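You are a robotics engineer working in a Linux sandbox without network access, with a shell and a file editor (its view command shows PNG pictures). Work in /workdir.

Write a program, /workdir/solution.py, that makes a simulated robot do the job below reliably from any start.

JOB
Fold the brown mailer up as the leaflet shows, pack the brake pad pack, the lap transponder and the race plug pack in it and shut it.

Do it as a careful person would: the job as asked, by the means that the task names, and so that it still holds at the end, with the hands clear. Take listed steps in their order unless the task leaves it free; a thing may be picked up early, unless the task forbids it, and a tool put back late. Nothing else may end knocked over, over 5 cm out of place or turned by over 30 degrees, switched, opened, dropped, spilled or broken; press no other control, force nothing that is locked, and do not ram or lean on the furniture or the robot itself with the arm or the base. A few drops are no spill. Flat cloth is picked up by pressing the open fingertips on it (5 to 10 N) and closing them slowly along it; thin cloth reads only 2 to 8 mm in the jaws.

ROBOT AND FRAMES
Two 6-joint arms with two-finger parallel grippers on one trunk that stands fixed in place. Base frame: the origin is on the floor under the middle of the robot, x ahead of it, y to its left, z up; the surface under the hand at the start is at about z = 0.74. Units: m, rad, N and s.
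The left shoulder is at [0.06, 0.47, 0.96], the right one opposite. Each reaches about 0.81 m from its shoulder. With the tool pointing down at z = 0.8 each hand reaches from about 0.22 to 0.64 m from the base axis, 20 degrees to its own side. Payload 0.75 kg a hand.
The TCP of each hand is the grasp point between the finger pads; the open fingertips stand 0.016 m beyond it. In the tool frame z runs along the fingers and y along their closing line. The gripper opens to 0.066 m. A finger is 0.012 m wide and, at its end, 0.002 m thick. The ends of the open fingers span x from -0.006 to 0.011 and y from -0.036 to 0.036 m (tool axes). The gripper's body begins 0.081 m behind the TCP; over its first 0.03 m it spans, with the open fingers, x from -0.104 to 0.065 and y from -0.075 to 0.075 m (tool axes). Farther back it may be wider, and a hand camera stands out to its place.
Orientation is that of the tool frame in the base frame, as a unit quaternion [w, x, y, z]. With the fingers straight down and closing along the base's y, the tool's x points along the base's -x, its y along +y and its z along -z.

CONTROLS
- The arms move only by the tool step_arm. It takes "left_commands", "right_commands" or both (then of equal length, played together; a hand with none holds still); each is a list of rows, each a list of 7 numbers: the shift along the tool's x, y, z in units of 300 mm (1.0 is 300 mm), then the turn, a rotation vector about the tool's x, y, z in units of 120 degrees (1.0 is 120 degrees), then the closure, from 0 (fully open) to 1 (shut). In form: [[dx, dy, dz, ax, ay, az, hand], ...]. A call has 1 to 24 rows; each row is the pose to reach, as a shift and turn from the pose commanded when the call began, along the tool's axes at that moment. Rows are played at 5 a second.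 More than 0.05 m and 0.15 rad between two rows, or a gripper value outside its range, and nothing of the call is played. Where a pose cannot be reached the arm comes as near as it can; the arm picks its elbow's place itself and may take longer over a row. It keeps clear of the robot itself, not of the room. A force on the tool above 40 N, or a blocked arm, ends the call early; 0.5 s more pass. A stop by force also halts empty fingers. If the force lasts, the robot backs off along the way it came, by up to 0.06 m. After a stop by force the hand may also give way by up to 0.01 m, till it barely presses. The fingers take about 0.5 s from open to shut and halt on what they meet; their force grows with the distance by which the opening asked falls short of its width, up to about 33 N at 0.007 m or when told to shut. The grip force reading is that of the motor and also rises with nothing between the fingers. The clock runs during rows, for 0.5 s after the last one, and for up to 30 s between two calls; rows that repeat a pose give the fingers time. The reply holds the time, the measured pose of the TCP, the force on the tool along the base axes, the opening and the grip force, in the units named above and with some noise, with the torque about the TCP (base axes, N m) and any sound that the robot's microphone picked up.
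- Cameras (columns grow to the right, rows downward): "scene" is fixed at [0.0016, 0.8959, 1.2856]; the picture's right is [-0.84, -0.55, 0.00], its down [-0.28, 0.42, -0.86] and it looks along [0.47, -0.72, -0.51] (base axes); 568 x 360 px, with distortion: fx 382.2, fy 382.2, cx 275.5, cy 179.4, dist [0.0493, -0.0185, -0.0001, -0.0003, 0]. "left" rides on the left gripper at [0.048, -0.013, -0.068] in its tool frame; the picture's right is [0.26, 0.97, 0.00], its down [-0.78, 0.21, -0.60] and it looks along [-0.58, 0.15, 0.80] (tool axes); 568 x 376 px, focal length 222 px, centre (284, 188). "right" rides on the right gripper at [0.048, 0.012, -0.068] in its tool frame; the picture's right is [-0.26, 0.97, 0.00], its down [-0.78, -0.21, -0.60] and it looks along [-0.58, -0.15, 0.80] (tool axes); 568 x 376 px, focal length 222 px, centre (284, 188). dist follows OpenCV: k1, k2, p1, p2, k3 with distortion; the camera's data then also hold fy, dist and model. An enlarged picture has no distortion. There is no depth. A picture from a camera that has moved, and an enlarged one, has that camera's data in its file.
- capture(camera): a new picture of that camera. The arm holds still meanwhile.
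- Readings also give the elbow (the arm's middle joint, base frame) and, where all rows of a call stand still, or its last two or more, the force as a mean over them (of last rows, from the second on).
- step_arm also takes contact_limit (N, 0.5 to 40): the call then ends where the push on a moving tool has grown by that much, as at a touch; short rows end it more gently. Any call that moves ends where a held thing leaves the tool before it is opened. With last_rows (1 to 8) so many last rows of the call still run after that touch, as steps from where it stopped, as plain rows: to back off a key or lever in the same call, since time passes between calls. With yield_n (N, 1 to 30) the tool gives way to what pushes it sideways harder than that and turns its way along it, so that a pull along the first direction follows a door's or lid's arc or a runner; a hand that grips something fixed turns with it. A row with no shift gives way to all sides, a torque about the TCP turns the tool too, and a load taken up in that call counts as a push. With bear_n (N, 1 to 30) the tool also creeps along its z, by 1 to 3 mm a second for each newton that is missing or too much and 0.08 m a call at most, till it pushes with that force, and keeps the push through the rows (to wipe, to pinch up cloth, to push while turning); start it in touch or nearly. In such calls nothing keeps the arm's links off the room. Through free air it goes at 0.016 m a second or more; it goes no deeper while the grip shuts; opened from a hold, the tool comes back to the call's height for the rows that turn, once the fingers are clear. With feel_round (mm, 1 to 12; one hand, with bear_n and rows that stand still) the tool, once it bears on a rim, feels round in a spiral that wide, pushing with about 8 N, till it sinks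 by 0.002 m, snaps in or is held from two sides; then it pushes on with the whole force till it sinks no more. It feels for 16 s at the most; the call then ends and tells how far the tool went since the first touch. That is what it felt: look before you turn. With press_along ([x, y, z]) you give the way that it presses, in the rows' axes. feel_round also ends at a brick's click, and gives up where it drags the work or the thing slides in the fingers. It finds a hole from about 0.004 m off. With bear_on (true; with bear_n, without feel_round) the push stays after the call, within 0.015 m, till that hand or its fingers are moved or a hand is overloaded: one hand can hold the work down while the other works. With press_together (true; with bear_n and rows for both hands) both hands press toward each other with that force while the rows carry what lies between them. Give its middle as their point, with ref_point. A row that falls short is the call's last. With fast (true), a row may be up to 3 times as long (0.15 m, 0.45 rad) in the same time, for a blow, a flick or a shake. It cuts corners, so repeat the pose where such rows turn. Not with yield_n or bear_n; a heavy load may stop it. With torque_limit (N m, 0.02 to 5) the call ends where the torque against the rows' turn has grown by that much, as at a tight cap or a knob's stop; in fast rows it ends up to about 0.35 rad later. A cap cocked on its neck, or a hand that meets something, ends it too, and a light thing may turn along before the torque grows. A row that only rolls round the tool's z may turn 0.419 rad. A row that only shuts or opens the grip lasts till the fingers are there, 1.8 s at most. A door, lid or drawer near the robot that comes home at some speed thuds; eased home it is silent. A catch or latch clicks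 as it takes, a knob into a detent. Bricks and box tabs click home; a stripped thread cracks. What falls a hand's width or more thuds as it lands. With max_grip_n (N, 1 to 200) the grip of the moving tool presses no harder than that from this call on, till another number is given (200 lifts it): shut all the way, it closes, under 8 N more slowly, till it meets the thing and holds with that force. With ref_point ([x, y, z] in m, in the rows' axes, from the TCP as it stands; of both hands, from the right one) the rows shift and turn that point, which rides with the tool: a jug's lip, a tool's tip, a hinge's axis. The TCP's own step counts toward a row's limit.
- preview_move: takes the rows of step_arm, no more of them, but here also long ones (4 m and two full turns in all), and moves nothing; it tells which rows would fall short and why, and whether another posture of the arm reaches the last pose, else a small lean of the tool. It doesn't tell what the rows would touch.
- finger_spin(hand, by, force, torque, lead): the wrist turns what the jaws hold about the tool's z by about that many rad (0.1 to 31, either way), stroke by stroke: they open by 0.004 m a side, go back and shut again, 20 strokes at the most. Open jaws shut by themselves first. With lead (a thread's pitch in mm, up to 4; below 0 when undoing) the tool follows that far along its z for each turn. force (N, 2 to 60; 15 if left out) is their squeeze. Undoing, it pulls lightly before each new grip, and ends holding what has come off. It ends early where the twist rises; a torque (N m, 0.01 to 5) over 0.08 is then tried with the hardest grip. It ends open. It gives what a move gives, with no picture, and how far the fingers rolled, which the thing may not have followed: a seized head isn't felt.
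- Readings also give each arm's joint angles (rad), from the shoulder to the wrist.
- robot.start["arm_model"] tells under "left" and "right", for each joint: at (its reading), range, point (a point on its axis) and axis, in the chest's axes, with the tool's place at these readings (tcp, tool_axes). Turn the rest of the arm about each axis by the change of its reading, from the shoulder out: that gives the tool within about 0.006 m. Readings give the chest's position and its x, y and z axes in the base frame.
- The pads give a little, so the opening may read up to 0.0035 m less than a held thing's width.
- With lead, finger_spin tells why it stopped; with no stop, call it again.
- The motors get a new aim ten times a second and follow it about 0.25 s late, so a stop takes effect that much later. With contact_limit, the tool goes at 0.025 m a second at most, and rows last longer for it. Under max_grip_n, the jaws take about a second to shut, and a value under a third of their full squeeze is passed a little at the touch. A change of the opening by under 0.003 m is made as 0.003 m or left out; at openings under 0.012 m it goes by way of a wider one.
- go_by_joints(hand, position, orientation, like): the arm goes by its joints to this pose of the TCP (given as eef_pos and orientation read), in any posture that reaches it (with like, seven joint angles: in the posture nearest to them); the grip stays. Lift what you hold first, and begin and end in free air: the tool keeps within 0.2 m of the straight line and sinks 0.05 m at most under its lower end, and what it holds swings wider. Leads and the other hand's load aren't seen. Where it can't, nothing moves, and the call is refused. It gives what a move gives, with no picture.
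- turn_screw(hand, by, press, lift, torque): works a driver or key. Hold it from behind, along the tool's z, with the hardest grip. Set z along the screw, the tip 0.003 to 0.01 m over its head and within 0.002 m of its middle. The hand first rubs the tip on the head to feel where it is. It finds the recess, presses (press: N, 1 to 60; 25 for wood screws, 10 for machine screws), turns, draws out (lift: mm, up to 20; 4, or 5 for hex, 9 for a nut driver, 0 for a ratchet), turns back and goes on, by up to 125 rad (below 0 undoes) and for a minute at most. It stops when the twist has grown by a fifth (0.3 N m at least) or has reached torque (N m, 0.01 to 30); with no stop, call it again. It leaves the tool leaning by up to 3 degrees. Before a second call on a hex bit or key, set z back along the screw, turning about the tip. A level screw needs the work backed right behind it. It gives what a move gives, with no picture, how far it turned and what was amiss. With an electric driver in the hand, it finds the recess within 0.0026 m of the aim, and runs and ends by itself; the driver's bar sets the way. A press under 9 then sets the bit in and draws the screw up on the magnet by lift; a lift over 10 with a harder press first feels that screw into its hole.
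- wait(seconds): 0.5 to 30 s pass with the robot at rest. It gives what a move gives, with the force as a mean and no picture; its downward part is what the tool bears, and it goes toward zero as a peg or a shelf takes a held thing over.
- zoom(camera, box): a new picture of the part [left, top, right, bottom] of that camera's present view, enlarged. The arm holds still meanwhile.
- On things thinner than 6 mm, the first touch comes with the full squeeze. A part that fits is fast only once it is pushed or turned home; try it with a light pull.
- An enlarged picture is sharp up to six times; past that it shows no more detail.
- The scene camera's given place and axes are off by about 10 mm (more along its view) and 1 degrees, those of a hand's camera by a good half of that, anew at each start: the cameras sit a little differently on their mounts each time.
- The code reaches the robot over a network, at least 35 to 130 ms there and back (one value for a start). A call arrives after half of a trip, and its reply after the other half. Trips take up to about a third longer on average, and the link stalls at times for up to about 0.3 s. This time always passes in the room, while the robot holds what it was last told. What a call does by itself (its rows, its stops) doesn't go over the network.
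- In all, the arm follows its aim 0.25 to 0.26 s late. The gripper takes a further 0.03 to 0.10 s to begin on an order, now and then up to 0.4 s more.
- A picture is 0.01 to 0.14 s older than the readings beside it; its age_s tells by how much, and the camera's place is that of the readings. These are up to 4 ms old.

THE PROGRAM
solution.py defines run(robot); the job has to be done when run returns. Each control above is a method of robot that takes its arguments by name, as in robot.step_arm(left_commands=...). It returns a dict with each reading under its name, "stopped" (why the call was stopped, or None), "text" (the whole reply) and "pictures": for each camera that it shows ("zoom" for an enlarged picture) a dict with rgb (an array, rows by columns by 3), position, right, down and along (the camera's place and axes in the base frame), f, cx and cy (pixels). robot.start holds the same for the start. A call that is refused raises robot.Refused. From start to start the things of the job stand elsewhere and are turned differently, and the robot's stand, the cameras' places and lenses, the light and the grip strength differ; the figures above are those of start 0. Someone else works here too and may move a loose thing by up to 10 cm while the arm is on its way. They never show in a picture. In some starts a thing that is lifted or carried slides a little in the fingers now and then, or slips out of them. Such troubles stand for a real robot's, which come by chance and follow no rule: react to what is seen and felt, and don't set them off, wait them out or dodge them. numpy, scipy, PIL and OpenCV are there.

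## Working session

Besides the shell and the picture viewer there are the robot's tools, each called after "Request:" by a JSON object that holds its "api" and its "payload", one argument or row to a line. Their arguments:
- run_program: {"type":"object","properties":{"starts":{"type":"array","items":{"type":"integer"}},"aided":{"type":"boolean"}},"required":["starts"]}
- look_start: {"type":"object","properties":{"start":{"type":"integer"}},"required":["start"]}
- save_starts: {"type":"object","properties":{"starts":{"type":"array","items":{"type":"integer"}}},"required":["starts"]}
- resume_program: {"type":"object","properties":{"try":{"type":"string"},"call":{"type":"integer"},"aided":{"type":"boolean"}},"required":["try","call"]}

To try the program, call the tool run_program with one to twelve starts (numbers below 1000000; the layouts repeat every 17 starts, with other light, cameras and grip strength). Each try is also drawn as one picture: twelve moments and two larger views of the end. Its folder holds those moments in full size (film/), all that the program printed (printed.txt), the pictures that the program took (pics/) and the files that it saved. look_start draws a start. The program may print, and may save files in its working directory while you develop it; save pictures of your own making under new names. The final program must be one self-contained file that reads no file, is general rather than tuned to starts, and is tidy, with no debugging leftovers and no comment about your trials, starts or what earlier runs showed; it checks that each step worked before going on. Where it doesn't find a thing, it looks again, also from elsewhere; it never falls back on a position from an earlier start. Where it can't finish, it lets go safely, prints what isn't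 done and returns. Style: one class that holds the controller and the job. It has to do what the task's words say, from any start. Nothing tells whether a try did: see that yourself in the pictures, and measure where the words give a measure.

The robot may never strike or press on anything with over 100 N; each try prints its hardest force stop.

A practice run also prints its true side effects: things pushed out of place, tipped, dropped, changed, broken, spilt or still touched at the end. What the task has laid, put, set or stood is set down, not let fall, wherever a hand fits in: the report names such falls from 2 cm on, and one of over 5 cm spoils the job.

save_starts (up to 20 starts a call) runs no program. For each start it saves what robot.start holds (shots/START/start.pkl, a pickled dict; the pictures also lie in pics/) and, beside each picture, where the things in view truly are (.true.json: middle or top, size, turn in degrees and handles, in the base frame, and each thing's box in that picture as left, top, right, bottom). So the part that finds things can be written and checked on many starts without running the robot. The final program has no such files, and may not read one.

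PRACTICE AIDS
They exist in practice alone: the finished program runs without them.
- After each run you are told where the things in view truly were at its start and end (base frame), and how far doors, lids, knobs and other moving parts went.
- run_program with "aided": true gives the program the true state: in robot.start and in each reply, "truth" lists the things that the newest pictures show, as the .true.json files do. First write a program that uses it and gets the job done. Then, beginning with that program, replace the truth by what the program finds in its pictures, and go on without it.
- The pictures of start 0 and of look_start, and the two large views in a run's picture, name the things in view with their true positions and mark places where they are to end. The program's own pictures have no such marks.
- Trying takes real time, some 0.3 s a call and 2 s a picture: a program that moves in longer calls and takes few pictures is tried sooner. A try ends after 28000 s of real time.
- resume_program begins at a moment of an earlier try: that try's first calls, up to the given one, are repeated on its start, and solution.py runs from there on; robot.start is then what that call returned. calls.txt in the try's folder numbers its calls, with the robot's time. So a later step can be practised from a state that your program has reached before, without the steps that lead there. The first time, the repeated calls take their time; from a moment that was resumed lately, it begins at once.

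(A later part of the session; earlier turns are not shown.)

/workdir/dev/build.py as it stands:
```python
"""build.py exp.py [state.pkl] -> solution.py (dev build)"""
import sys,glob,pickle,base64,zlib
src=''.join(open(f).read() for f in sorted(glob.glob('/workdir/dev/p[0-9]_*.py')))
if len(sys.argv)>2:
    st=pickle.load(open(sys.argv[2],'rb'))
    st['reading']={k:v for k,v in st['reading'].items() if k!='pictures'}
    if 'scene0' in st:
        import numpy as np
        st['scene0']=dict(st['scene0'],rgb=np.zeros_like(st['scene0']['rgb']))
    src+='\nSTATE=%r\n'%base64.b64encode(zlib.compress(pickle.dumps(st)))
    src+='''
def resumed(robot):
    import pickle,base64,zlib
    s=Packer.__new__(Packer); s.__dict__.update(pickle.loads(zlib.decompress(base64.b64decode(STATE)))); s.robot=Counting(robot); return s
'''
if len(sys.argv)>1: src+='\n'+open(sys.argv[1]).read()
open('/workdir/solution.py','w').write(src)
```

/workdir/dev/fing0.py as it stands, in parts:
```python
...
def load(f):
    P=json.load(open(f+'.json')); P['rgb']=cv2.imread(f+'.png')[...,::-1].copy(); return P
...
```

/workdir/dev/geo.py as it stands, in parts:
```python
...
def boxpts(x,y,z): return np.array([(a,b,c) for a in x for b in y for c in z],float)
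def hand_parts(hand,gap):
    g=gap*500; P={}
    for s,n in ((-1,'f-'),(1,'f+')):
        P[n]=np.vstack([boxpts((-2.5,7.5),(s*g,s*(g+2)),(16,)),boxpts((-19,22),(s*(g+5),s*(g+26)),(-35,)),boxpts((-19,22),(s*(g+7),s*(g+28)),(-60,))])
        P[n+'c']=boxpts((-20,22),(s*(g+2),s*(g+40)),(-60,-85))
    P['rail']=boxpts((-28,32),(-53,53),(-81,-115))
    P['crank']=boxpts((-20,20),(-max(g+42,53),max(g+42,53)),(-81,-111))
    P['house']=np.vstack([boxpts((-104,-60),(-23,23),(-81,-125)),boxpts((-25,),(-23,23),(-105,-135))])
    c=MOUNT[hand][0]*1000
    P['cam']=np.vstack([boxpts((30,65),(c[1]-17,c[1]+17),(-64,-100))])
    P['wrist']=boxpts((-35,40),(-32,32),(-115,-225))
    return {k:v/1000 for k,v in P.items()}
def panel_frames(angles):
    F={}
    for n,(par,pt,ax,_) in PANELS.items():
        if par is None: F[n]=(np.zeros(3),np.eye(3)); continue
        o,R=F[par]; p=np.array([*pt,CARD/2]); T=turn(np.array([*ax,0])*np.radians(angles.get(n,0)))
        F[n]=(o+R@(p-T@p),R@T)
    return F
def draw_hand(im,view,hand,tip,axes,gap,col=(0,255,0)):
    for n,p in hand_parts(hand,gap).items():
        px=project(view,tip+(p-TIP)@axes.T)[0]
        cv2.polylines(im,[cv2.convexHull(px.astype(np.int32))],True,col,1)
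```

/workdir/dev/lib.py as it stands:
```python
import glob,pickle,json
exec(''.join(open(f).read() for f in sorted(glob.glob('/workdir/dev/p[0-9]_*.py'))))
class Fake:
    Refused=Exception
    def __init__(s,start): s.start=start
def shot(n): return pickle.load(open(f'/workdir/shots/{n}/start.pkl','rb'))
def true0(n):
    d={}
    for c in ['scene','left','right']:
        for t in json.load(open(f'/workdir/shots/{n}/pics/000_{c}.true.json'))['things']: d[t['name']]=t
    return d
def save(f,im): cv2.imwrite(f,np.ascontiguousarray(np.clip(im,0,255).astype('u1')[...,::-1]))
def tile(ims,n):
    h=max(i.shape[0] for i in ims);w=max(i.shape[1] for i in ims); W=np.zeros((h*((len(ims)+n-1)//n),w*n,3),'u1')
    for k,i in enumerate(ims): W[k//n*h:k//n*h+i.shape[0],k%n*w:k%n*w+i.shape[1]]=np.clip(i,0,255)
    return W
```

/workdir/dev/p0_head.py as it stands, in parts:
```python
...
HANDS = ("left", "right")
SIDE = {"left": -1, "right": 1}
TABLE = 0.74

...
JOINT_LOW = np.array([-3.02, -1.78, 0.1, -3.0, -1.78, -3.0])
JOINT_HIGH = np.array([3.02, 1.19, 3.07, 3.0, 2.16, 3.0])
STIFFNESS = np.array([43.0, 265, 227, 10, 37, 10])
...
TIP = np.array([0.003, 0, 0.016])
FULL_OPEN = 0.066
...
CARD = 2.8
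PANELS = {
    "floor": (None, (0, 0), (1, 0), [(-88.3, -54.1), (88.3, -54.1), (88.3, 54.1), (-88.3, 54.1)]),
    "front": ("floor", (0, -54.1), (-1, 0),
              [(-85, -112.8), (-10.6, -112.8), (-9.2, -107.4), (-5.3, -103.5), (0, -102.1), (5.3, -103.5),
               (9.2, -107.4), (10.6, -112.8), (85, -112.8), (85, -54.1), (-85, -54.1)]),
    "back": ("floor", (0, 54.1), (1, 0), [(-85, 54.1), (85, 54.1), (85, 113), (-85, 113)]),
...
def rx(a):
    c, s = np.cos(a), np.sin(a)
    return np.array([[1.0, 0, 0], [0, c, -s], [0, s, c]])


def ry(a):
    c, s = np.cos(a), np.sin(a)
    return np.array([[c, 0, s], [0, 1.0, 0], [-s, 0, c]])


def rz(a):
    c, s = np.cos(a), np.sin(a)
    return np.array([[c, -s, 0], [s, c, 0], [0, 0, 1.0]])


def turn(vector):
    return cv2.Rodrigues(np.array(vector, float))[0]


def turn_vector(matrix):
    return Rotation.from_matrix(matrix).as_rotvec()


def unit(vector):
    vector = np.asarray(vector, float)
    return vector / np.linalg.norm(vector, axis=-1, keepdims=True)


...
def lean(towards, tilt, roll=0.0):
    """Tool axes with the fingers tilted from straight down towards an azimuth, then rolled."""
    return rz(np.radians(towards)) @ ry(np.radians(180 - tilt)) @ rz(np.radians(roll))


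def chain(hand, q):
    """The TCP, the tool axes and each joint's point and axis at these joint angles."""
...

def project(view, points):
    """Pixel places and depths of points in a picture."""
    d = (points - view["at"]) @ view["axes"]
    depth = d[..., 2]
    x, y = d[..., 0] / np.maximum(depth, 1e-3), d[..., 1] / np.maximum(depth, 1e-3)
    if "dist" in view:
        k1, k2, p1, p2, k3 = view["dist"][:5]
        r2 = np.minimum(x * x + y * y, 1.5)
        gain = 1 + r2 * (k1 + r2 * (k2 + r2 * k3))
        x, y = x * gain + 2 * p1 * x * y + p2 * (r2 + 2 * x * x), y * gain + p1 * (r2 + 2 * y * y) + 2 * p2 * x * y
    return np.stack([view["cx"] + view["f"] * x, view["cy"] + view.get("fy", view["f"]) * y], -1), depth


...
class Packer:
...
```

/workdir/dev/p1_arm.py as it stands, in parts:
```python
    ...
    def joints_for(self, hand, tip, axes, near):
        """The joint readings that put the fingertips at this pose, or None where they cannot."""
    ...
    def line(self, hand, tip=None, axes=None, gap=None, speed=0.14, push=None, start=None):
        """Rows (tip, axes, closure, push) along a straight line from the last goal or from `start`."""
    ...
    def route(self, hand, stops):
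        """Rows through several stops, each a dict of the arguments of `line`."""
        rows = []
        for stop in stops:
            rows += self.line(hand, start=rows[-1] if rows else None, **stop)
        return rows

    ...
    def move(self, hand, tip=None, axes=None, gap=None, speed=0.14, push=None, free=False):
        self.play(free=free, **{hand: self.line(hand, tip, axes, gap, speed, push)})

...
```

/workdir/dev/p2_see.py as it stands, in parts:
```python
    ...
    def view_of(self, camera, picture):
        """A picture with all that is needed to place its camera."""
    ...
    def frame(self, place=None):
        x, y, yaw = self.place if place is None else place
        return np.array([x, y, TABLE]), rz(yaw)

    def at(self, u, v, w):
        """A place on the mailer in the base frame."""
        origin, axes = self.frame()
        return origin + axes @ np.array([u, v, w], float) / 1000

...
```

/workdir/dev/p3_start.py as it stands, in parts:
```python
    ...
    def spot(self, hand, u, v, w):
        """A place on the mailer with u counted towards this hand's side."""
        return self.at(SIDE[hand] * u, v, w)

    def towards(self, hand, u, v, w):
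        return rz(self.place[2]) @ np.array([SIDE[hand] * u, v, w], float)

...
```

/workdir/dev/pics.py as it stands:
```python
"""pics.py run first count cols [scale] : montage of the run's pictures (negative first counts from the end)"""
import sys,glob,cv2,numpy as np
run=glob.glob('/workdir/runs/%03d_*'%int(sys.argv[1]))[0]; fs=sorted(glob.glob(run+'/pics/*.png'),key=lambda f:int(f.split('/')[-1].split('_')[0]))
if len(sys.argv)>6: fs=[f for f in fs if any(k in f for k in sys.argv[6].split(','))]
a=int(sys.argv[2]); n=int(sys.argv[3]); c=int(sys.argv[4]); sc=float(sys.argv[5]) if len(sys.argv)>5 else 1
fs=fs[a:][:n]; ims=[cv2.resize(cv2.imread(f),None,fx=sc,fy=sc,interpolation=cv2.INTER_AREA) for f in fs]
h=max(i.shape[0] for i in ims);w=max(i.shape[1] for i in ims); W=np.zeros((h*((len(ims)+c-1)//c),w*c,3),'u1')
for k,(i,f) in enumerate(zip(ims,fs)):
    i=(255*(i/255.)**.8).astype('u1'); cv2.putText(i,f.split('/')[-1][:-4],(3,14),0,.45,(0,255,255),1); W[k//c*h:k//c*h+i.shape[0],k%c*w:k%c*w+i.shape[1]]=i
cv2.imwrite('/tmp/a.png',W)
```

Request:
{"api": "resume_program", "payload": {
  "try": "007_start5",
  "call": 23,
  "aided": true
}}

```text
start 5: the program ran to its end; ended at 47 s after 16 calls; force stops 0; side effects: none; picture: runs/011_start5/film.png
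truly, at the start (base frame, m): brown mailer middle [0.361, 0.004, 0.741], turned -90.0 degrees; brake pad pack middle [0.498, 0.306, 0.748], turned 74.0 degrees; brown mailer inside top [0.365, 0.004, 0.743], turned -90.0 degrees; lap transponder middle [0.56, -0.348, 0.749], turned 84.0 degrees; race plug pack middle [0.412, -0.36, 0.751], turned 53.0 degrees; brown mailer left outer wall middle [0.362, 0.122, 0.741], turned to -0.0 degrees (shut 90.0, open 0.0); brown mailer left front ear middle [0.28, 0.113, 0.741], turned to -0.0 degrees (shut 90.0, open 0.0); brown mailer front wall middle [0.278, 0.005, 0.741], turned to 0.0 degrees (shut 90.0, open 0.0); brown mailer left wall top middle [0.363, 0.155, 0.741], turned to 0.0 degrees (shut 90.0, open 0.0); brown mailer left back ear middle [0.444, 0.112, 0.741], turned to 0.0 degrees (shut 90.0, open 0.0); brown mailer back wall middle [0.445, 0.003, 0.741], turned to -0.0 degrees (shut 90.0, open 0.0); brown mailer left inner wall middle [0.363, 0.187, 0.741], turned to 0.0 degrees (shut 90.0, open 0.0); brown mailer right outer wall middle [0.361, -0.114, 0.741], turned to -0.0 degrees (shut 90.0, open 0.0); brown mailer right front ear middle [0.279, -0.104, 0.741], turned to -0.0 degrees (shut 90.0, open 0.0); brown mailer left lid wing middle [0.528, 0.101, 0.741], turned to 0.0 degrees (shut 90.0, open 0.0); brown mailer lid middle [0.527, 0.003, 0.741], turned to -0.0 degrees (shut 90.0, open 0.0)
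truly, at the end (base frame, m): brown mailer middle [0.361, 0.004, 0.741], turned -90.0 degrees; brake pad pack middle [0.498, 0.306, 0.748], turned 74.0 degrees; brown mailer inside top [0.365, 0.004, 0.743], turned -90.0 degrees; lap transponder middle [0.56, -0.348, 0.749], turned 84.0 degrees; race plug pack middle [0.412, -0.36, 0.751], turned 53.0 degrees; brown mailer left wall top middle [0.363, 0.155, 0.741], turned to 0.0 degrees (shut 90.0, open 0.0); brown mailer left inner wall middle [0.363, 0.187, 0.741], turned to 0.0 degrees (shut 90.0, open 0.0); brown mailer left outer wall middle [0.362, 0.122, 0.741], turned to -0.0 degrees (shut 90.0, open 0.0); brown mailer left back ear middle [0.444, 0.112, 0.741], turned to 0.0 degrees (shut 90.0, open 0.0); brown mailer left front ear middle [0.28, 0.113, 0.741], turned to -0.0 degrees (shut 90.0, open 0.0); brown mailer right inner wall middle [0.36, -0.179, 0.741], turned to 0.0 degrees (shut 90.0, open 0.0); brown mailer right wall top middle [0.36, -0.147, 0.741], turned to 0.0 degrees (shut 90.0, open 0.0); brown mailer right outer wall middle [0.361, -0.114, 0.741], turned to -0.0 degrees (shut 90.0, open 0.0); brown mailer right back ear middle [0.443, -0.105, 0.741], turned to 0.0 degrees (shut 90.0, open 0.0); brown mailer right front ear middle [0.279, -0.104, 0.741], turned to -0.0 degrees (shut 90.0, open 0.0); brown mailer left lid wing middle [0.528, 0.101, 0.741], turned to 0.0 degrees (shut 90.0, open 0.0)
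truly, parts that move: brown mailer left outer wall turns from 90 (shut) to 0 (open) degrees: -0 at the start, -0 to -0 on the way, -0 at the end; brown mailer left front ear turns from 90 (shut) to 0 (open) degrees: -0 at the start, -0 to -0 on the way, -0 at the end; brown mailer front wall turns from 90 (shut) to 0 (open) degrees: 0 at the start, 0 to 0 on the way, 0 at the end; brown mailer left wall top turns from 90 (shut) to 0 (open) degrees: 0 at the start, 0 to 0 on the way, 0 at the end; brown mailer left back ear turns from 90 (shut) to 0 (open) degrees: 0 at the start, 0 to 0 on the way, 0 at the end; brown mailer back wall turns from 90 (shut) to 0 (open) degrees: -0 at the start, -0 to -0 on the way, -0 at the end; brown mailer left inner wall turns from 90 (shut) to 0 (open) degrees: 0 at the start, 0 to 0 on the way, 0 at the end; brown mailer right outer wall turns from 90 (shut) to 0 (open) degrees: -0 at the start, -0 to -0 on the way, -0 at the end
```

```bash
cd /workdir && cat > /tmp/t.py <<'E'
exec(open('/workdir/dev/lib.py').read()); exec(open('/workdir/dev/geo.py').read())
ims=[]
for v,tip,A,gap in pickle.load(open('/workdir/runs/011_start5/h.pkl','rb')):
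    im=np.ascontiguousarray((255*(v['image']/255)**.5).astype('u1')); draw_hand(im,v,'left',tip,A,gap); ims.append(im)
save('/tmp/a.png',tile(ims,3))
E
python3 /tmp/t.py
```

```text
(no output)
```

View /tmp/a.png

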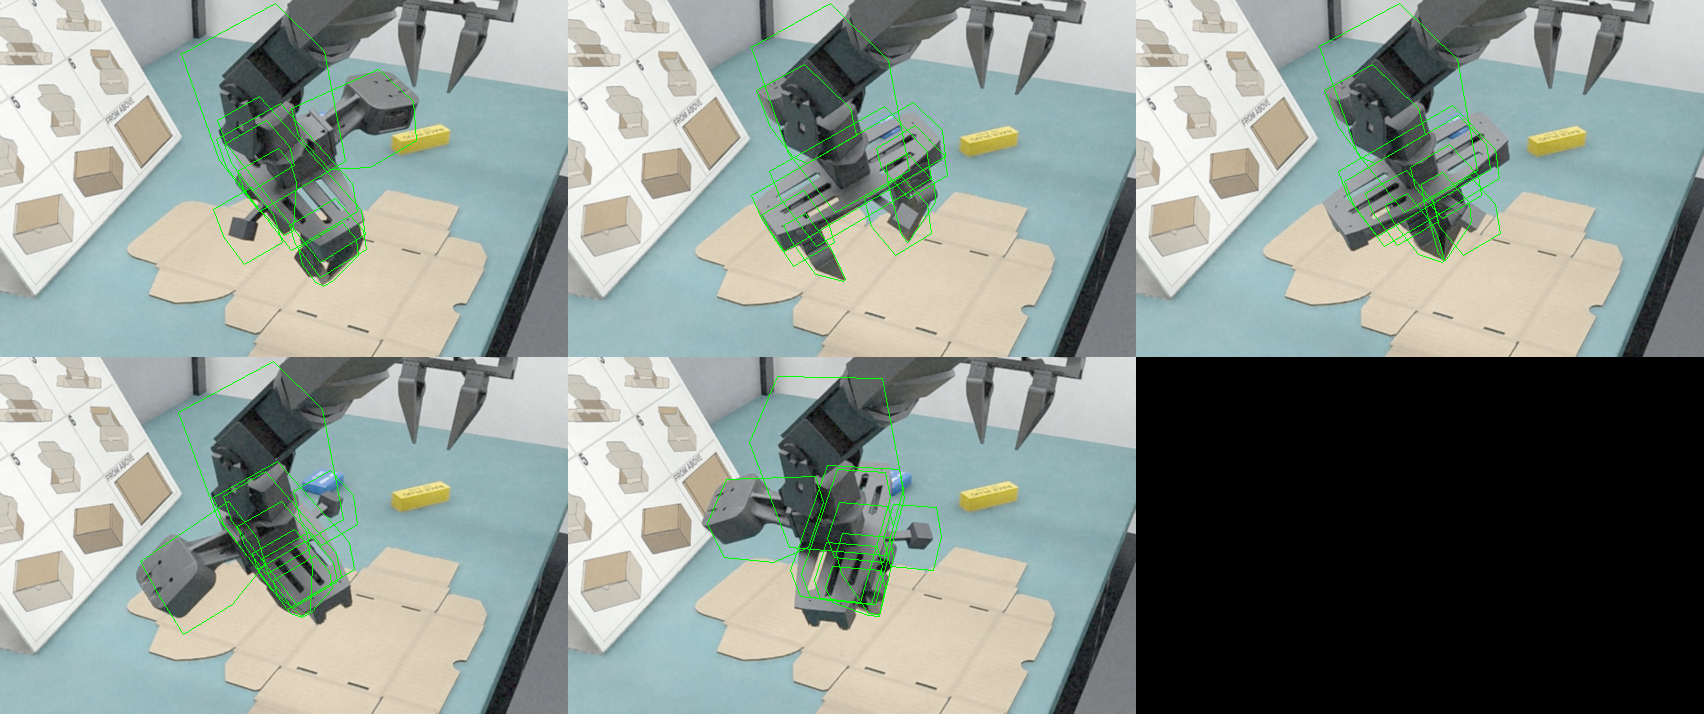

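```bash
cd /workdir && python3 - <<'E'
g=open('dev/geo.py').read()
g=g.replace("P['rail']=boxpts((-28,32),(-53,53),(-81,-115))","P['rail']=boxpts((-24,26),(-75,75),(-81,-108))")
g=g.replace("    P['crank']=boxpts((-20,20),(-max(g+42,53),max(g+42,53)),(-81,-111))\n","")
g=g.replace("boxpts((30,65),(c[1]-17,c[1]+17),(-64,-100))","boxpts((42,65),(c[1]-13,c[1]+13),(-65,-90))")
g=g.replace("P[n+'c']=boxpts((-20,22),(s*(g+2),s*(g+40)),(-60,-85))","P[n+'c']=boxpts((-20,22),(s*(g+4),s*(g+32)),(-60,-85))")
g=g.replace("boxpts((-35,40),(-32,32),(-115,-225))","boxpts((-30,35),(-30,30),(-108,-225))")
g=g[:g.index('def panel_frames')]+g[g.index('def draw_hand'):]
g+='''
def planes(p):
    return ConvexHull(p).equations
def cloud(p,step=.005):
    h=ConvexHull(p); out=[]
    for t in p[h.simplices]:
        n=int(max(np.linalg.norm(t[0]-t[1]),np.linalg.norm(t[0]-t[2]),np.linalg.norm(t[1]-t[2]))/step)+1
        out+=[t[0]+(t[1]-t[0])*i/n+(t[2]-t[0])*j/n for i in range(n+1) for j in range(n+1-i)]
    return np.unique(np.round(np.array(out)/step*2),axis=0)*step/2
_pp={}
def panel_cloud(n):
    if n not in _pp:
        o=np.array(PANELS[n][3],float); pts=[]
        for a,b in zip(o,np.roll(o,-1,0)):
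            k=int(np.linalg.norm(b-a)/2)+1; pts+=[a+(b-a)*i/k for i in range(k)]
        pts+=[(u,v) for u in np.arange(o[:,0].min(),o[:,0].max(),5) for v in np.arange(o[:,1].min(),o[:,1].max(),5) if cv2.pointPolygonTest(o.astype('f4'),(float(u),float(v)),False)>0]
        _pp[n]=np.c_[np.array(pts),np.full(len(pts),CARD/2)]
    return _pp[n]
_hp={}
def parts(hand,gap):
    k=(hand,round(gap,3))
    if k not in _hp: _hp[k]={n:(planes(p),p,cloud(p,.008)) for n,p in hand_parts(hand,gap).items()}
    return _hp[k]
def dist(eq,pts): return (pts@eq[:,:3].T+eq[:,3]).max(1).min()
from scipy.spatial import cKDTree
class Dry(Packer):
    """runs the job's motions on ideal arms and reports reach and clearance"""
    def __init__(s,place,start=5):
        Packer.__init__(s,Fake(shot(start))); s.place=np.array([place[0],place[1],np.radians(place[2])])
        s.q={h:Packer.joints(s,h) for h in HANDS}; s.worst={}; s.track=[]; s.label='start'; s.rows=0; s.film=[]; s.reading=dict(s.reading)
    def joints(s,h): return s.q[h] if hasattr(s,'q') else Packer.joints(s,h)
    def note(s,k,d):
        s.worst[k]=min(s.worst.get(k,9),d)
    def check(s,angles):
        F=panel_frames(angles); o,R=s.frame(); clouds={}
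        for h in HANDS:
            tcp,A,pts,_=chain(h,s.q[h]); P=parts(h,FULL_OPEN*(1-s.closure[h]))
            clouds[h]=np.vstack([tcp+c@A.T for _,_,c in P.values()])
            for pn in PANELS:
                w=o+(F[pn][0]+panel_cloud(pn)@F[pn][1].T)@R.T/1000; l=(w-tcp)@A
                if np.linalg.norm(l-[0,0,-.07],axis=1).min()>.17: continue
                for n,(eq,_,_) in P.items(): s.note((h[0],n[:1] if n[0]=='f' else n,pn),dist(eq,l)-.0014)
            for n,(_,p,c) in P.items():
                w=tcp+c@A.T
                if n[0]!='f': s.note((h[0],n,'TABLE'),w[:,2].min()-TABLE)
                s.note((h[0],n,'PLATFORM'),np.maximum(w[:,0]-.16,w[:,2]-.83).min()-.01)
            s.note((h[0],'q4',''),abs(s.q[h][4])*.04); s.note((h[0],'reach',''),.603-np.linalg.norm(pts[3]-pts[0]))
            s.note((h[0],'limit',''),np.minimum(s.q[h]-JOINT_LOW,JOINT_HIGH-s.q[h]).min()*.1)
        s.note(('hands','',''),cKDTree(clouds['left']).query(clouds['right'])[0].min()-.015)
        s.film.append((s.label,dict(angles),{h:(s.q[h].copy(),s.closure[h]) for h in HANDS},s.place.copy()))
    def play(s,free=False,squeeze=None,**paths):
        n=max(len(r) for r in paths.values()); s.rows+=n+2.5
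        for k in range(n):
            ang=s.angles
            for h,rows in paths.items():
                r=rows[min(k,len(rows)-1)]; q=s.joints_for(h,r[0],r[1],s.q[h])
                if q is None: s.note((h[0],'UNREACHABLE',''),-1)
                else:
                    if np.abs(q-s.q[h]).max()>.6: s.note((h[0],'FLIP',''),-np.abs(q-s.q[h]).max()/1000)
                    s.q[h]=q
                s.goal[h],s.closure[h]=r[:2],r[2]
                s.reading[h+'_gripper_width']=FULL_OPEN*(1-r[2])
                ang=next((a for t,a in s.track if np.linalg.norm(t-r[0])<1e-7),ang)
            s.check(ang)
        s.track=[]
    def swing(s,hand,panel,point,angles,*a,**k):
        before=dict(s.angles); rows=Packer.swing(s,hand,panel,point,angles,*a,**k)
        for i,r in enumerate(rows):
            f=(i+1)/len(rows); s.track.append((r[0],{n:before[n]+f*(s.angles[n]-before[n]) for n in before}))
        return rows
    def send(s,steps,squeeze=None): s.rows+=len(steps)+2.5
    def jump(s,hand,tip,axes,near=None):
        s.q[hand]=s.joints_for(hand,np.asarray(tip,float),axes,s.q[hand] if near is None else near); s.goal[hand]=(np.asarray(tip,float),axes)
    def settle(s,*a,**k): pass
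    def reach_goal(s,*a,**k): pass
    def where(s,*a,**k): pass
    def dump(s,*a,**k): pass
    def say(s,label='',*a,**k):
        bad=[(k,d) for k,d in s.worst.items() if d<(.012 if k[1]!='f' else -.0005 if k[2]=='floor' else .003)]
        print('%-14s t=%3.0f'%(label,s.rows*.2),'; '.join('%s %.0f'%(' '.join(x for x in k if x),d*1000) for k,d in sorted(bad,key=lambda x:x[1])[:9]))
        s.worst={}; s.label=label
def sketch(frame,az=-60,el=30,size=380,scale=.95):
    label,angles,hands,place=frame; F=panel_frames(angles); R=rz(place[2]); o=np.array([place[0],place[1],TABLE])
    C=(rz(np.radians(az+90))@rx(np.radians(90-el))); faces=[]
    for n in PANELS:
        faces.append((F[n][0]+np.c_[np.array(PANELS[n][3]),np.full(len(PANELS[n][3]),1.4)]@F[n][1].T,(215,170,115)))
    for h,(q,c) in hands.items():
        tcp,A=chain(h,q)[:2]
        for n,p in hand_parts(h,FULL_OPEN*(1-c)).items():
            w=(tcp+p@A.T-o)@R*1000; faces+=[(w[t],(90,110,200) if h=='left' else (90,170,110)) for t in ConvexHull(p).simplices]
    im=np.full((size,size,3),245.); zb=np.full((size,size),-1e9); Y,X=np.mgrid[:size,:size]
    for p,col in faces:
        c=(p-[0,10,80])@C*scale; px=np.c_[size/2+c[:,0],size/2-c[:,1]]; nrm=unit(np.cross(c-c.mean(0),np.roll(c,-1,0)-c.mean(0)).sum(0))
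        if abs(nrm[2])<.02: continue
        m=np.zeros((size,size),'u1'); cv2.fillPoly(m,[np.round(px).astype('i4')],1)
        if len(p)>3: cv2.polylines(m,[np.round(px).astype('i4')],True,2)
        z=c[0,2]-(nrm[0]*(X-size/2-c[0,0])+nrm[1]*(size/2-Y-c[0,1]))/nrm[2]; k=(m>0)&(z>zb); zb[k]=z[k]
        im[k]=np.array(col)*(.55+.45*abs(nrm@unit([.3,.5,.8]))); im[k&(m==2)]=40
    im=im.astype('u1'); cv2.putText(im,label,(3,14),0,.45,(0,0,0),1); return im
'''
open('dev/geo.py','w').write(g)
h=open('dev/p0_head.py').read()
h=h.replace('''def project(view, points):''','''def panel_frames(angles):
    """For each panel the shift and turn that carry its place on the flat blank to its folded place."""
    frames = {"floor": (np.zeros(3), np.eye(3))}
    for name, (parent, point, axis, _) in PANELS.items():
        if parent:
            shift, axes = frames[parent]
            hinge, fold = np.array([*point, CARD / 2]), turn(np.array([*axis, 0]) * np.radians(angles[name]))
            frames[name] = (shift + axes @ (hinge - fold @ hinge), axes @ fold)
    return frames


def project(view, points):''')
open('dev/p0_head.py','w').write(h)
E
cat > dev/p4_moves.py <<'E'

    # ---------------------------------------------------------------- moves on the mailer

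    def tool(self, hand, inward=0.0, back=0.0, spin=0.0):
        """Tool axes for fingers that slant inwards and towards the lid.

        Without spin the jaws close along v and the camera is on the hand's own side; spin turns the camera
        from there towards the front.
        """
        side = SIDE[hand]
        inward, back, spin = np.radians([inward, back, spin])
        return rz(self.place[2]) @ rx(back) @ ry(side * inward) @ rz(-side * spin) @ np.diag([side, -side, -1.0])

    @staticmethod
    def toe(axes, gap, finger=None):
        """From the middle between the fingertips to the lowest tip: of both, or of the one that lies towards `finger`."""
        side = 0.0 if finger is None else np.sign(axes[:, 1] @ finger)
        across = side * gap / 2 if side else -np.clip(axes[2, 1] / 0.03, -1, 1) * (gap / 2 + 0.002)
        return axes @ [-0.005 * np.clip(axes[2, 0] / 0.1, -1, 1), across, 0]

    def on(self, hand, panel, point):
        """Where a point of the flat blank now is, with u counted towards this hand's side."""
        shift, axes = panel_frames(self.angles)[panel]
        return self.at(*(shift + axes @ (np.array(point, float) * [SIDE[hand], 1, 1])))

    def facing(self, hand, panel, vector):
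        """A direction on the flat blank as it now lies on a panel."""
        return rz(self.place[2]) @ panel_frames(self.angles)[panel][1] @ (np.array(vector, float) * [SIDE[hand], 1, 1])

    def swing(self, hand, panel, point, angles, axes, gap, finger=None, push=None, to_point=None, to_axes=None, step=6.0):
        """Rows that keep a fingertip on a point of a panel while its creases fold to these angles."""
        before = dict(self.angles)
        count = int(np.ceil(max(abs(angles[name] - before[name]) for name in angles) / step))
        point, rows = np.array(point, float), []
        slide = 0 if to_point is None else to_point - point
        roll = np.zeros(3) if to_axes is None else turn_vector(axes.T @ to_axes)
        for s in np.arange(1, count + 1) / count:
            self.angles.update({name: before[name] + s * (angle - before[name]) for name, angle in angles.items()})
            now = axes @ turn(roll * s)
            rows.append((self.on(hand, panel, point + s * slide) - self.toe(now, gap, finger), now, 1 - gap / FULL_OPEN,
                         None if push is None else self.facing(hand, panel, push)))
        return rows

    def reach_goal(self, hand, within=0.0012, most=8.0, tries=5):
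        """Presses on against a light resistance until the fingertips are at their goal."""
        tip, axes = self.goal[hand]
        push = np.zeros(3)
        for _ in range(tries):
            miss = tip - self.tip(hand)[0]
            if np.linalg.norm(miss) < within:
                break
            tcp, _, points, hinges = chain(hand, self.joints(hand))
            jacobian = np.cross(hinges, tcp + axes @ TIP - points).T
            push += 0.8 * np.linalg.solve(jacobian / STIFFNESS @ jacobian.T, miss)
            push *= min(1.0, most / np.linalg.norm(push))
            self.play(**{hand: [(tip, axes, self.closure[hand], push.copy())] * 2})
        return push

    def hold(self, hand, u, v, axes, gap, force=12.0, height=25):
        """Pins the card to the table with the fingertips."""
        tip = self.spot(hand, u, v, CARD) - self.toe(axes, gap)
        self.play(**{hand: self.route(hand, [dict(tip=tip + UP * height / 1000, axes=axes, gap=gap), dict(tip=tip + UP * 0.006, speed=0.08),
                                             dict(tip=tip, speed=0.03)] + [dict(push=-UP * force * s) for s in (0.3, 0.6, 1, 1)])})

    def lift_off(self, hand, height=25):
        self.play(**{hand: self.route(hand, [dict(), dict(), dict(tip=self.goal[hand][0] + UP * height / 1000, speed=0.08)])})

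    def raise_edge(self, hand, panel, edge, way, axes, gap, angles, force=7.0):
        """Leans a fingertip against the cut edge of a flat panel and carries that edge up by friction."""
        along = self.towards(hand, *way, 0)
        toe = self.toe(axes, gap, -along)
        touch = self.on(hand, panel, (*edge, 0.6)) - toe
        clear = touch - along * 0.006
        self.play(**{hand: self.route(hand, [dict(tip=clear + UP * 0.025, axes=axes, gap=gap), dict(tip=clear + UP * 0.005, speed=0.07)])})
        self.settle(hand)
        rows = self.route(hand, [dict(tip=clear, speed=0.025), dict(push=-UP), dict(tip=touch, speed=0.02, push=-UP)]
                          + [dict(push=along * force * s - UP) for s in (0.2, 0.4, 0.6, 0.8, 1, 1, 1)])
        self.play(**{hand: rows})
        self.where("edge", *HANDS)
        self.play(**{hand: self.swing(hand, panel, (*edge, 0.6), angles, axes, gap, -along, push=np.r_[way, 0] * force, step=3.0)})
        self.where("raised", *HANDS)
        push = self.facing(hand, panel, np.r_[way, 0] * force)
        away = self.goal[hand][0] - push / force * 0.01
        self.play(**{hand: self.route(hand, [dict(push=push * s) for s in (0.7, 0.4, 0.1)] + [dict(tip=away, speed=0.04)])})
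        self.angles.update({name: max(angle - SPRING, 0) for name, angle in angles.items()})
E
sed -i 's/^TABLE = 0.74/TABLE = 0.74\nUP = np.array([0.0, 0, 1])\nSPRING = 16.0/' dev/p0_head.py
cat > dev/e6.py <<'E'
def job(s):
    L,R='left','right'
    s.play(left=s.line(L,s.spot(L,60,-80,90),s.tool(L,25,15,0),gap=.05),right=s.line(R,s.spot(R,40,0,90),s.tool(R,30,0,0),gap=.04))
    s.say('ready',cams=())
    s.hold(R,10,15,s.tool(R,32,0,0),.04)
    s.say('hold',cams=())
    A=s.tool(L,25,16,0); gap=.05; f=s.towards(L,0,-1,0)
    s.raise_edge(L,'front',(25,-112.8),(0,1),A,gap,{'front':42})
    s.say('raised',cams=('left',))
    s.angles['front']=8
    toe=s.toe(A,gap,f)
    s.play(left=s.route(L,[dict(tip=s.spot(L,25,-118,8)-toe,speed=.08),dict(tip=s.on(L,'front',(25,-106,-1))-toe,speed=.05)]))
    for a,r in ((60,-100),(90,-100),(100,-100),(110,-100)):
        s.play(left=s.swing(L,'front',(25,-106 if a==60 else r,0),{'front':a},A,gap,f,to_point=(25,r,0)))
        s.where('swung',L,R)
        print('push',s.reach_goal(L))
        s.say('at %d'%a,cams=('left',))
        s.play(left=s.swing(L,'front',(25,r,0),{'front':a-35},A,gap,f))
        s.say('off %d'%a,cams=('left',))
def run(robot):
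    s=resumed(robot); job(s); s.dump('up')
E
cat > dev/dry.py <<'E'
import sys
exec(open('/workdir/dev/lib.py').read()); exec(open('/workdir/dev/geo.py').read()); exec(open(sys.argv[1]).read())
s=Dry([float(a) for a in sys.argv[2:5]] if len(sys.argv)>4 else (.361,.004,-90))
for h in HANDS: s.jump(h,[.36,-SIDE[h]*.15,.88],lean(SIDE[h]*60,10,SIDE[h]*70))
job(s); s.say('end')
pickle.dump(s.film,open('/tmp/film.pkl','wb'))
E
python3 dev/dry.py dev/e6.py
```

```text
ready          t=  4 l q4 12
hold           t=  7 l q4 12
raised         t= 16 l rail PLATFORM -7; l f front -1; l q4 5; hands 9
push None
at 60          t= 20 l rail PLATFORM -5; l f front -4; hands -2; l q4 6
off 60         t= 21 l f front -5; hands -2; l q4 8
push None
at 90          t= 24 hands -14; l f front -4; l q4 8; r rail front 10
off 90         t= 26 hands -14; l f front -3; l q4 10; r rail front 11
push None
at 100         t= 28 hands -14; l f front -2; l q4 10; r rail front 10
off 100        t= 30 hands -14; l f front -1; r rail front 10; l q4 11
push None
at 110         t= 32 hands -14; r f front -0; l f front -0; r rail front 10; l q4 11
off 110        t= 33 hands -14; l f front 0; r f front 1; r rail front 10; l q4 11
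end            t= 33 
```

```bash
cd /workdir && cat > dev/e6.py <<'E'
def job(s):
    L,R='left','right'
    s.play(left=s.line(L,s.spot(L,70,-80,90),s.tool(L,12,14,0),gap=.06),right=s.line(R,s.spot(R,40,0,90),s.tool(R,30,0,0),gap=.04))
    s.say('ready',cams=())
    s.hold(R,10,20,s.tool(R,32,0,0),.04)
    s.say('hold',cams=())
    A=s.tool(L,12,13,0); gap=.06; f=s.towards(L,0,-1,0)
    s.raise_edge(L,'front',(45,-112.8),unit((-.3,1)),A,gap,{'front':42})
    s.say('raised',cams=('left',))
    s.angles['front']=8
    toe=s.toe(A,gap,f); U=72
    s.play(left=s.route(L,[dict(tip=s.spot(L,U,-118,8)-toe,speed=.08),dict(tip=s.on(L,'front',(U,-106,-1))-toe,speed=.05)]))
    for a,r in ((60,-100),(90,-100),(100,-100),(110,-100)):
        s.play(left=s.swing(L,'front',(U,-106 if a==60 else r,0),{'front':a},A,gap,f,to_point=(U,r,0)))
        s.where('swung',L,R)
        print('push',s.reach_goal(L))
        s.say('at %d'%a,cams=('left',))
        s.play(left=s.swing(L,'front',(U,r,0),{'front':a-35},A,gap,f))
        s.say('off %d'%a,cams=('left',))
def run(robot):
    s=resumed(robot); job(s); s.dump('up')
E
python3 dev/dry.py dev/e6.py; python3 dev/build.py dev/e6.py runs/007_start5/cal.pkl
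```

```text
ready          t=  4 
hold           t=  7 
raised         t= 16 l f front -1; hands 1; l rail PLATFORM 2
push None
at 60          t= 20 l f front -4; l rail PLATFORM 4; hands 12
off 60         t= 21 l f front -4
push None
at 90          t= 24 l f front -4; hands 8; r rail front 10
off 90         t= 26 l f front -4; hands 11; r rail front 11
push None
at 100         t= 28 l f front -3; hands 0; r rail front 10
off 100        t= 30 l f front -2; hands 5; r rail front 10
push None
at 110         t= 32 hands -7; l f front -0; r f front 1; r rail front 10
off 110        t= 33 hands -3; l f front 0; r rail front 10
end            t= 33 
```

Request:
{"api": "resume_program", "payload": {
  "try": "007_start5",
  "call": 23,
  "aided": true
}}

```text
start 5: the program ran to its end; ended at 64 s after 35 calls; force stops 0; side effects: post box is still touched; picture: runs/012_start5/film.png
truly, at the start (base frame, m): brown mailer middle [0.361, 0.004, 0.741], turned -90.0 degrees; brake pad pack middle [0.498, 0.306, 0.748], turned 74.0 degrees; brown mailer inside top [0.365, 0.004, 0.743], turned -90.0 degrees; lap transponder middle [0.56, -0.348, 0.749], turned 84.0 degrees; race plug pack middle [0.412, -0.36, 0.751], turned 53.0 degrees; brown mailer left outer wall middle [0.362, 0.122, 0.741], turned to -0.0 degrees (shut 90.0, open 0.0); brown mailer left front ear middle [0.28, 0.113, 0.741], turned to -0.0 degrees (shut 90.0, open 0.0); brown mailer front wall middle [0.278, 0.005, 0.741], turned to 0.0 degrees (shut 90.0, open 0.0); brown mailer left wall top middle [0.363, 0.155, 0.741], turned to 0.0 degrees (shut 90.0, open 0.0); brown mailer left back ear middle [0.444, 0.112, 0.741], turned to 0.0 degrees (shut 90.0, open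 0.0); brown mailer back wall middle [0.445, 0.003, 0.741], turned to -0.0 degrees (shut 90.0, open 0.0); brown mailer left inner wall middle [0.363, 0.187, 0.741], turned to 0.0 degrees (shut 90.0, open 0.0); brown mailer right outer wall middle [0.361, -0.114, 0.741], turned to -0.0 degrees (shut 90.0, open 0.0); brown mailer right front ear middle [0.279, -0.104, 0.741], turned to -0.0 degrees (shut 90.0, open 0.0); brown mailer left lid wing middle [0.528, 0.101, 0.741], turned to 0.0 degrees (shut 90.0, open 0.0); brown mailer lid middle [0.527, 0.003, 0.741], turned to -0.0 degrees (shut 90.0, open 0.0)
truly, at the end (base frame, m): brown mailer middle [0.361, 0.004, 0.741], turned -90.0 degrees; brake pad pack middle [0.498, 0.306, 0.748], turned 74.0 degrees; brown mailer inside top [0.365, 0.004, 0.743], turned -90.0 degrees; lap transponder middle [0.56, -0.348, 0.749], turned 84.0 degrees; brown mailer back wall middle [0.445, 0.003, 0.741], turned to 0.0 degrees (shut 90.0, open 0.0); brown mailer left front ear middle [0.28, 0.113, 0.742], turned to 0.0 degrees (shut 90.0, open 0.0); brown mailer left outer wall middle [0.362, 0.122, 0.741], turned to 0.0 degrees (shut 90.0, open 0.0); brown mailer front wall middle [0.278, 0.004, 0.742], turned to 0.0 degrees (shut 90.0, open 0.0); brown mailer right outer wall middle [0.361, -0.114, 0.742], turned to 0.0 degrees (shut 90.0, open 0.0); brown mailer right back ear middle [0.443, -0.105, 0.742], turned to 0.0 degrees (shut 90.0, open 0.0); brown mailer left wall top middle [0.362, 0.155, 0.742], turned to -0.0 degrees (shut 90.0, open 0.0); brown mailer left back ear middle [0.444, 0.112, 0.742], turned to 0.0 degrees (shut 90.0, open 0.0); brown mailer right wall top middle [0.36, -0.147, 0.742], turned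 to -0.0 degrees (shut 90.0, open 0.0); brown mailer right front ear middle [0.279, -0.104, 0.742], turned to 0.0 degrees (shut 90.0, open 0.0); brown mailer left inner wall middle [0.363, 0.187, 0.742], turned to -0.0 degrees (shut 90.0, open 0.0); brown mailer lid middle [0.527, 0.003, 0.741], turned to -0.0 degrees (shut 90.0, open 0.0)
truly, parts that move: brown mailer left outer wall turns from 90 (shut) to 0 (open) degrees: -0 at the start, -0 to -0 on the way, 0 at the end; brown mailer left front ear turns from 90 (shut) to 0 (open) degrees: -0 at the start, -0 to -0 on the way, 0 at the end; brown mailer front wall turns from 90 (shut) to 0 (open) degrees: 0 at the start, 0 to 0 on the way, 0 at the end; brown mailer left wall top turns from 90 (shut) to 0 (open) degrees: 0 at the start, 0 to 0 on the way, -0 at the end; brown mailer left back ear turns from 90 (shut) to 0 (open) degrees: 0 at the start, 0 to 0 on the way, 0 at the end; brown mailer back wall turns from 90 (shut) to 0 (open) degrees: -0 at the start, -0 to -0 on the way, 0 at the end; brown mailer left inner wall turns from 90 (shut) to 0 (open) degrees: 0 at the start, 0 to 0 on the way, -0 at the end; brown mailer right outer wall turns from 90 (shut) to 0 (open) degrees: -0 at the start, -0 to -0 on the way, 0 at the end
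can: row 1 (row 1: the arm would meet the robot's body; short by 0.007 m and 0.017 rad)
TROUBLE time: 30.9 | left hand out of reach, approached as far as the arm can: row 1 (row 1: the arm would meet the robot's body; short by 0.007 m and 0.017 rad)
TROUBLE time: 31.6 | left hand out of reach, approached as far as the arm can: row 1 (row 1: the arm would meet the robot's body; short by 0.007 m and 0.017 rad)
TROUBLE time: 32.4 | left hand out of reach, approached as far as the arm can: row 1 (row 1: the arm would meet the robot's body; short by 0.01 m and 0.017 rad)
   edge l [-42.8 -89.8  21.2]/[-2.6 -6.  12.9] g59.8 F[-5. -3.  3.] r [ 5.8 21.6  5.4]/[ 0.   1.6 -0. ] g39.8 F[ 2. -5. 17.]
   raised l [-43.7 -45.5  53.1]/[-3.6 23.8  5.3] g59.8 F[ 1.  0. -6.] r [ 5.8 21.6  5.4]/[ 0.   1.6 -0. ] g39.8 F[ 2. -4. 16.]
[raised t=38]  | M [ 2. -3.  1.] 0.1 t0 | l [-39.6 -73.5  58.3]/[3.3 2.9 4. ] r [ 5.9 21.6  5.4]/[ 0.1  1.6 -0. ]
   swung l [-63.1 -46.5  53.9]/[4.  2.7 5.7] g59.8 F[ 0. -0. -7.] r [ 5.9 21.6  5.4]/[ 0.1  1.6 -0. ] g39.8 F[ 3. -3. 16.]
push [-0.1565  0.2255 -4.2553]
[at 60 t=46]  | M [ 2. -3.  1.] 0.1 t0 | l [-66.9 -49.3  46.2]/[ 0.2 -0.  -2.1] r [ 5.9 21.6  5.4]/[ 0.1  1.6 -0. ]
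[off 60 t=48]  | M [ 2. -3.  1.] 0.1 t0 | l [-63.1 -64.2  30. ]/[4.  3.1 2.7] r [ 5.9 21.6  5.4]/[ 0.1  1.6 -0. ]
   swung l [-62.4 -23.6  60. ]/[4.7 2.9 5. ] g59.8 F[-8. -6.  1.] r [ 5.9 21.6  5.4]/[ 0.1  1.6 -0. ] g39.8 F[ 3. -3. 16.]
push [-0.6552  1.0342 -1.7536]
[at 90 t=52]  | M [ 2. -3.  1.] 0.1 t0 | l [-67.8 -26.2  55.1]/[-0.7  0.3  0. ] r [ 5.9 21.6  5.4]/[ 0.1  1.6 -0. ]
[off 90 t=54]  | M [ 2. -3.  1.] 0.1 t0 | l [-62.4 -50.   48.8]/[4.8 2.6 2.9] r [ 5.9 21.6  5.4]/[ 0.1  1.6 -0. ]
   swung l [-62.1 -16.2  58.4]/[5.  2.4 3.8] g59.8 F[-8. -5.  2.] r [ 5.9 21.6  5.4]/[ 0.1  1.6 -0. ] g39.8 F[ 2. -3. 16.]
push [-1.0591  1.7024 -0.4585]
[at 100 t=57]  | M [ 2. -3.  1.] 0.1 t0 | l [-67.3 -19.3  54.9]/[-0.2 -0.8  0.3] r [ 5.9 21.6  5.4]/[ 0.1  1.6 -0. ]
[off 100 t=59]  | M [ 2. -3.  1.] 0.1 t0 | l [-62.1 -42.9  54.7]/[5.  2.9 4.5] r [ 5.9 21.6  5.4]/[ 0.1  1.6 -0. ]
   swung l [-63.2  -7.7  58.2]/[3.9 3.  5.4] g59.8 F[-8. -6.  2.] r [ 5.9 21.6  5.4]/[ 0.1  1.6 -0. ] g39.8 F[ 2. -3. 17.]
push [-0.2648  0.3765 -2.5685]
[at 110 t=62]  | M [ 2. -3.  1.] 0.1 t0 | l [-66.6 -10.6  53.5]/[0.5 0.1 0.7] r [ 5.9 21.6  5.4]/[ 0.1  1.6 -0. ]
[off 110 t=64]  | M [ 2. -3.  1.] 0.1 t0 | l [-63.  -35.4  58. ]/[4.1 2.9 4.9] r [ 5.9 21.6  5.4]/[ 0.1  1.6 -0. ]
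DUMP up t 64.2 calls 35
```

```bash
cd /workdir && head -8 runs/012_start5/printed.txt | cut -c1-700; python3 dev/pics.py 3 0 3 3 .8 scene
```

```text
[ready t=25]  | l [-68.7 -80.2  89.4]/[ 1.3 -0.2 -0.6] r [39.3 -0.3 90.5]/[-0.7 -0.3  0.5]
[hold t=28]  | l [-69.  -80.   89.1]/[ 1.   0.  -0.9] r [ 5.9 21.5  5.4]/[ 0.1  1.5 -0. ]
TROUBLE time: 29.3 | left hand out of reach, approached as far as the arm can: row 5 (row 5: the arm would meet the robot's body; short by 0.012 m and 0.0 rad)
TROUBLE time: 30.1 | left hand out of reach, approached as far as the arm can: row 1 (row 1: the arm would meet the robot's body; short by 0.007 m and 0.017 rad)
TROUBLE time: 30.9 | left hand out of reach, approached as far as the arm can: row 1 (row 1: the arm would meet the robot's body; short by 0.007 m and 0.017 rad)
TROUBLE time: 31.6 | left hand out of reach, approached as far as the arm can: row 1 (row 1: the arm would meet the robot's body; short by 0.007 m and 0.017 rad)
TROUBLE time: 32.4 | left hand out of reach, approached as far as the arm can: row 1 (row 1: the arm would meet the robot's body; short by 0.01 m and 0.017 rad)
   edge l [-42.8 -89.8  21.2]/[-2.6 -6.  12.9] g59.8 F[-5. -3.  3.] r [ 5.8 21.6  5.4]/[ 0.   1.6 -0. ] g39.8 F[ 2. -5. 17.]
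```

```bash
cd /workdir && python3 - <<'E'
exec(open('/workdir/dev/lib.py').read())
ims=[]
for n in (5,6,9,2):
    s=Packer(Fake(shot(n))); v=s.view_of('scene',s.robot.start['pictures']['scene']); im=np.ascontiguousarray((255*(v['image']/255)**.5).astype('u1'))
    for z,c in ((.83,(255,0,0)),(.74,(0,255,0))):
        for x in (.1,.16,.22):
            p=project(v,np.array([[x,y,z] for y in np.linspace(-.6,.6,13)]))[0]; cv2.polylines(im,[p.astype('i4')],False,c,1)
    ims.append(im)
save('/tmp/a.png',tile(ims,2))
E
```

```text
(no output)
```

View /tmp/a.png

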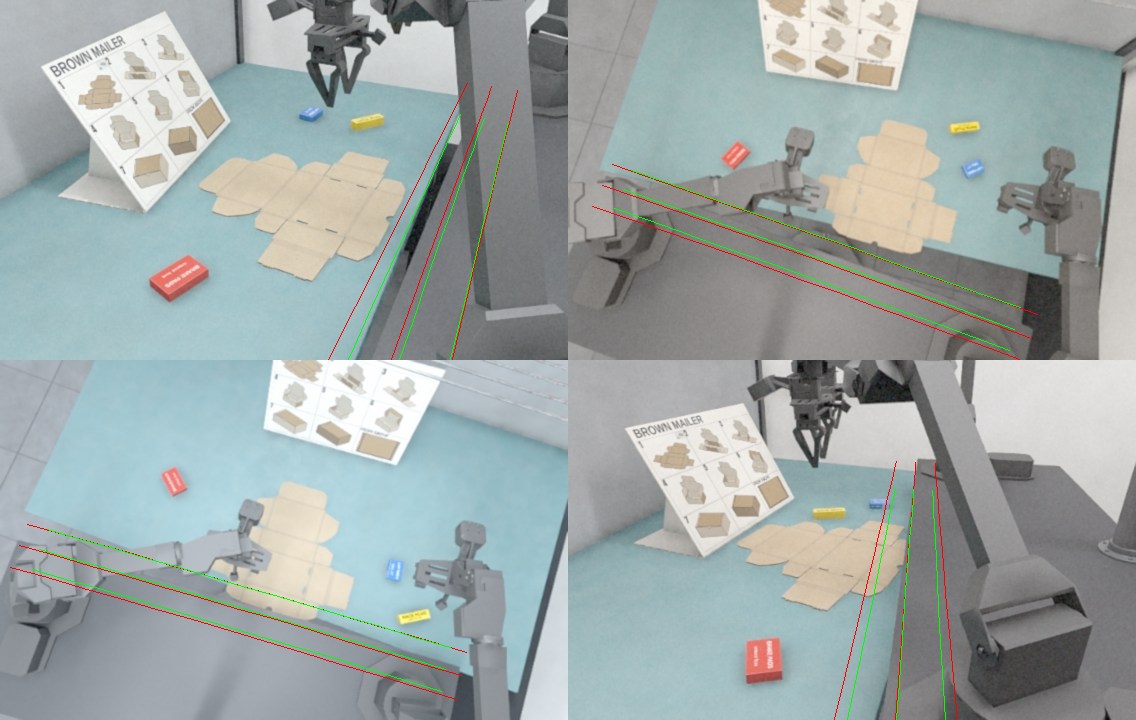

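```bash
cd /workdir && cat > dev/e7.py <<'E'
def run(robot):
    import pickle,re
    s=resumed(robot); L,R='left','right'; out=[]
    def probe(label,tip0,tip1,A,gap):
        s.move(L,tip0,A,gap=gap)
        tcp,ax=s.aim[L]; N=24
        d=ax.T@(tip1-tip0)
        r=robot.preview_move(left_commands=[[*map(float,d*(k+1)/N/.3),0,0,0,1-gap/.066] for k in range(N)])
        t=r['text']; m=re.findall(r'row (\d+)',t)
        print(label,t[:160].replace('\n',' '))
        k=int(m[0]) if m else N+1
        out.append((label,tcp+(tip1-tip0)*(k-.5)/N,ax,gap,s.aim[R],s.closure[R]))
    s.move(R,s.spot(R,200,0,150),s.tool(R,20,0,0),gap=.04)
    for lab,u,w,A in (('a',45,10,(12,13,0)),('b',45,10,(0,0,0)),('c',45,10,(30,30,0)),('d',150,10,(12,13,0)),('e',45,10,(10,0,90)),('f',45,10,(0,0,-90)),('g',45,40,(0,20,0))):
        probe(lab,s.spot(L,u,-30,w+5),s.spot(L,u,-150,w+5),s.tool(L,*A),.06)
    s.move(L,s.spot(L,150,0,60),s.tool(L,12,13,0))
    s.move(R,s.spot(R,10,20,20),s.tool(R,32,0,0),gap=.04)
    for lab,v,w,A in (('h',-60,40,(12,13,0)),('i',20,20,(32,0,0)),('j',20,20,(0,0,90)),('k',-50,20,(0,0,0))):
        probe(lab,s.spot(L,150,v,w),s.spot(L,30,v,w),s.tool(L,*A),.06)
    pickle.dump(out,open('h.pkl','wb'))
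E
python3 dev/build.py dev/e7.py runs/007_start5/cal.pkl
```

```text
(no output)
```

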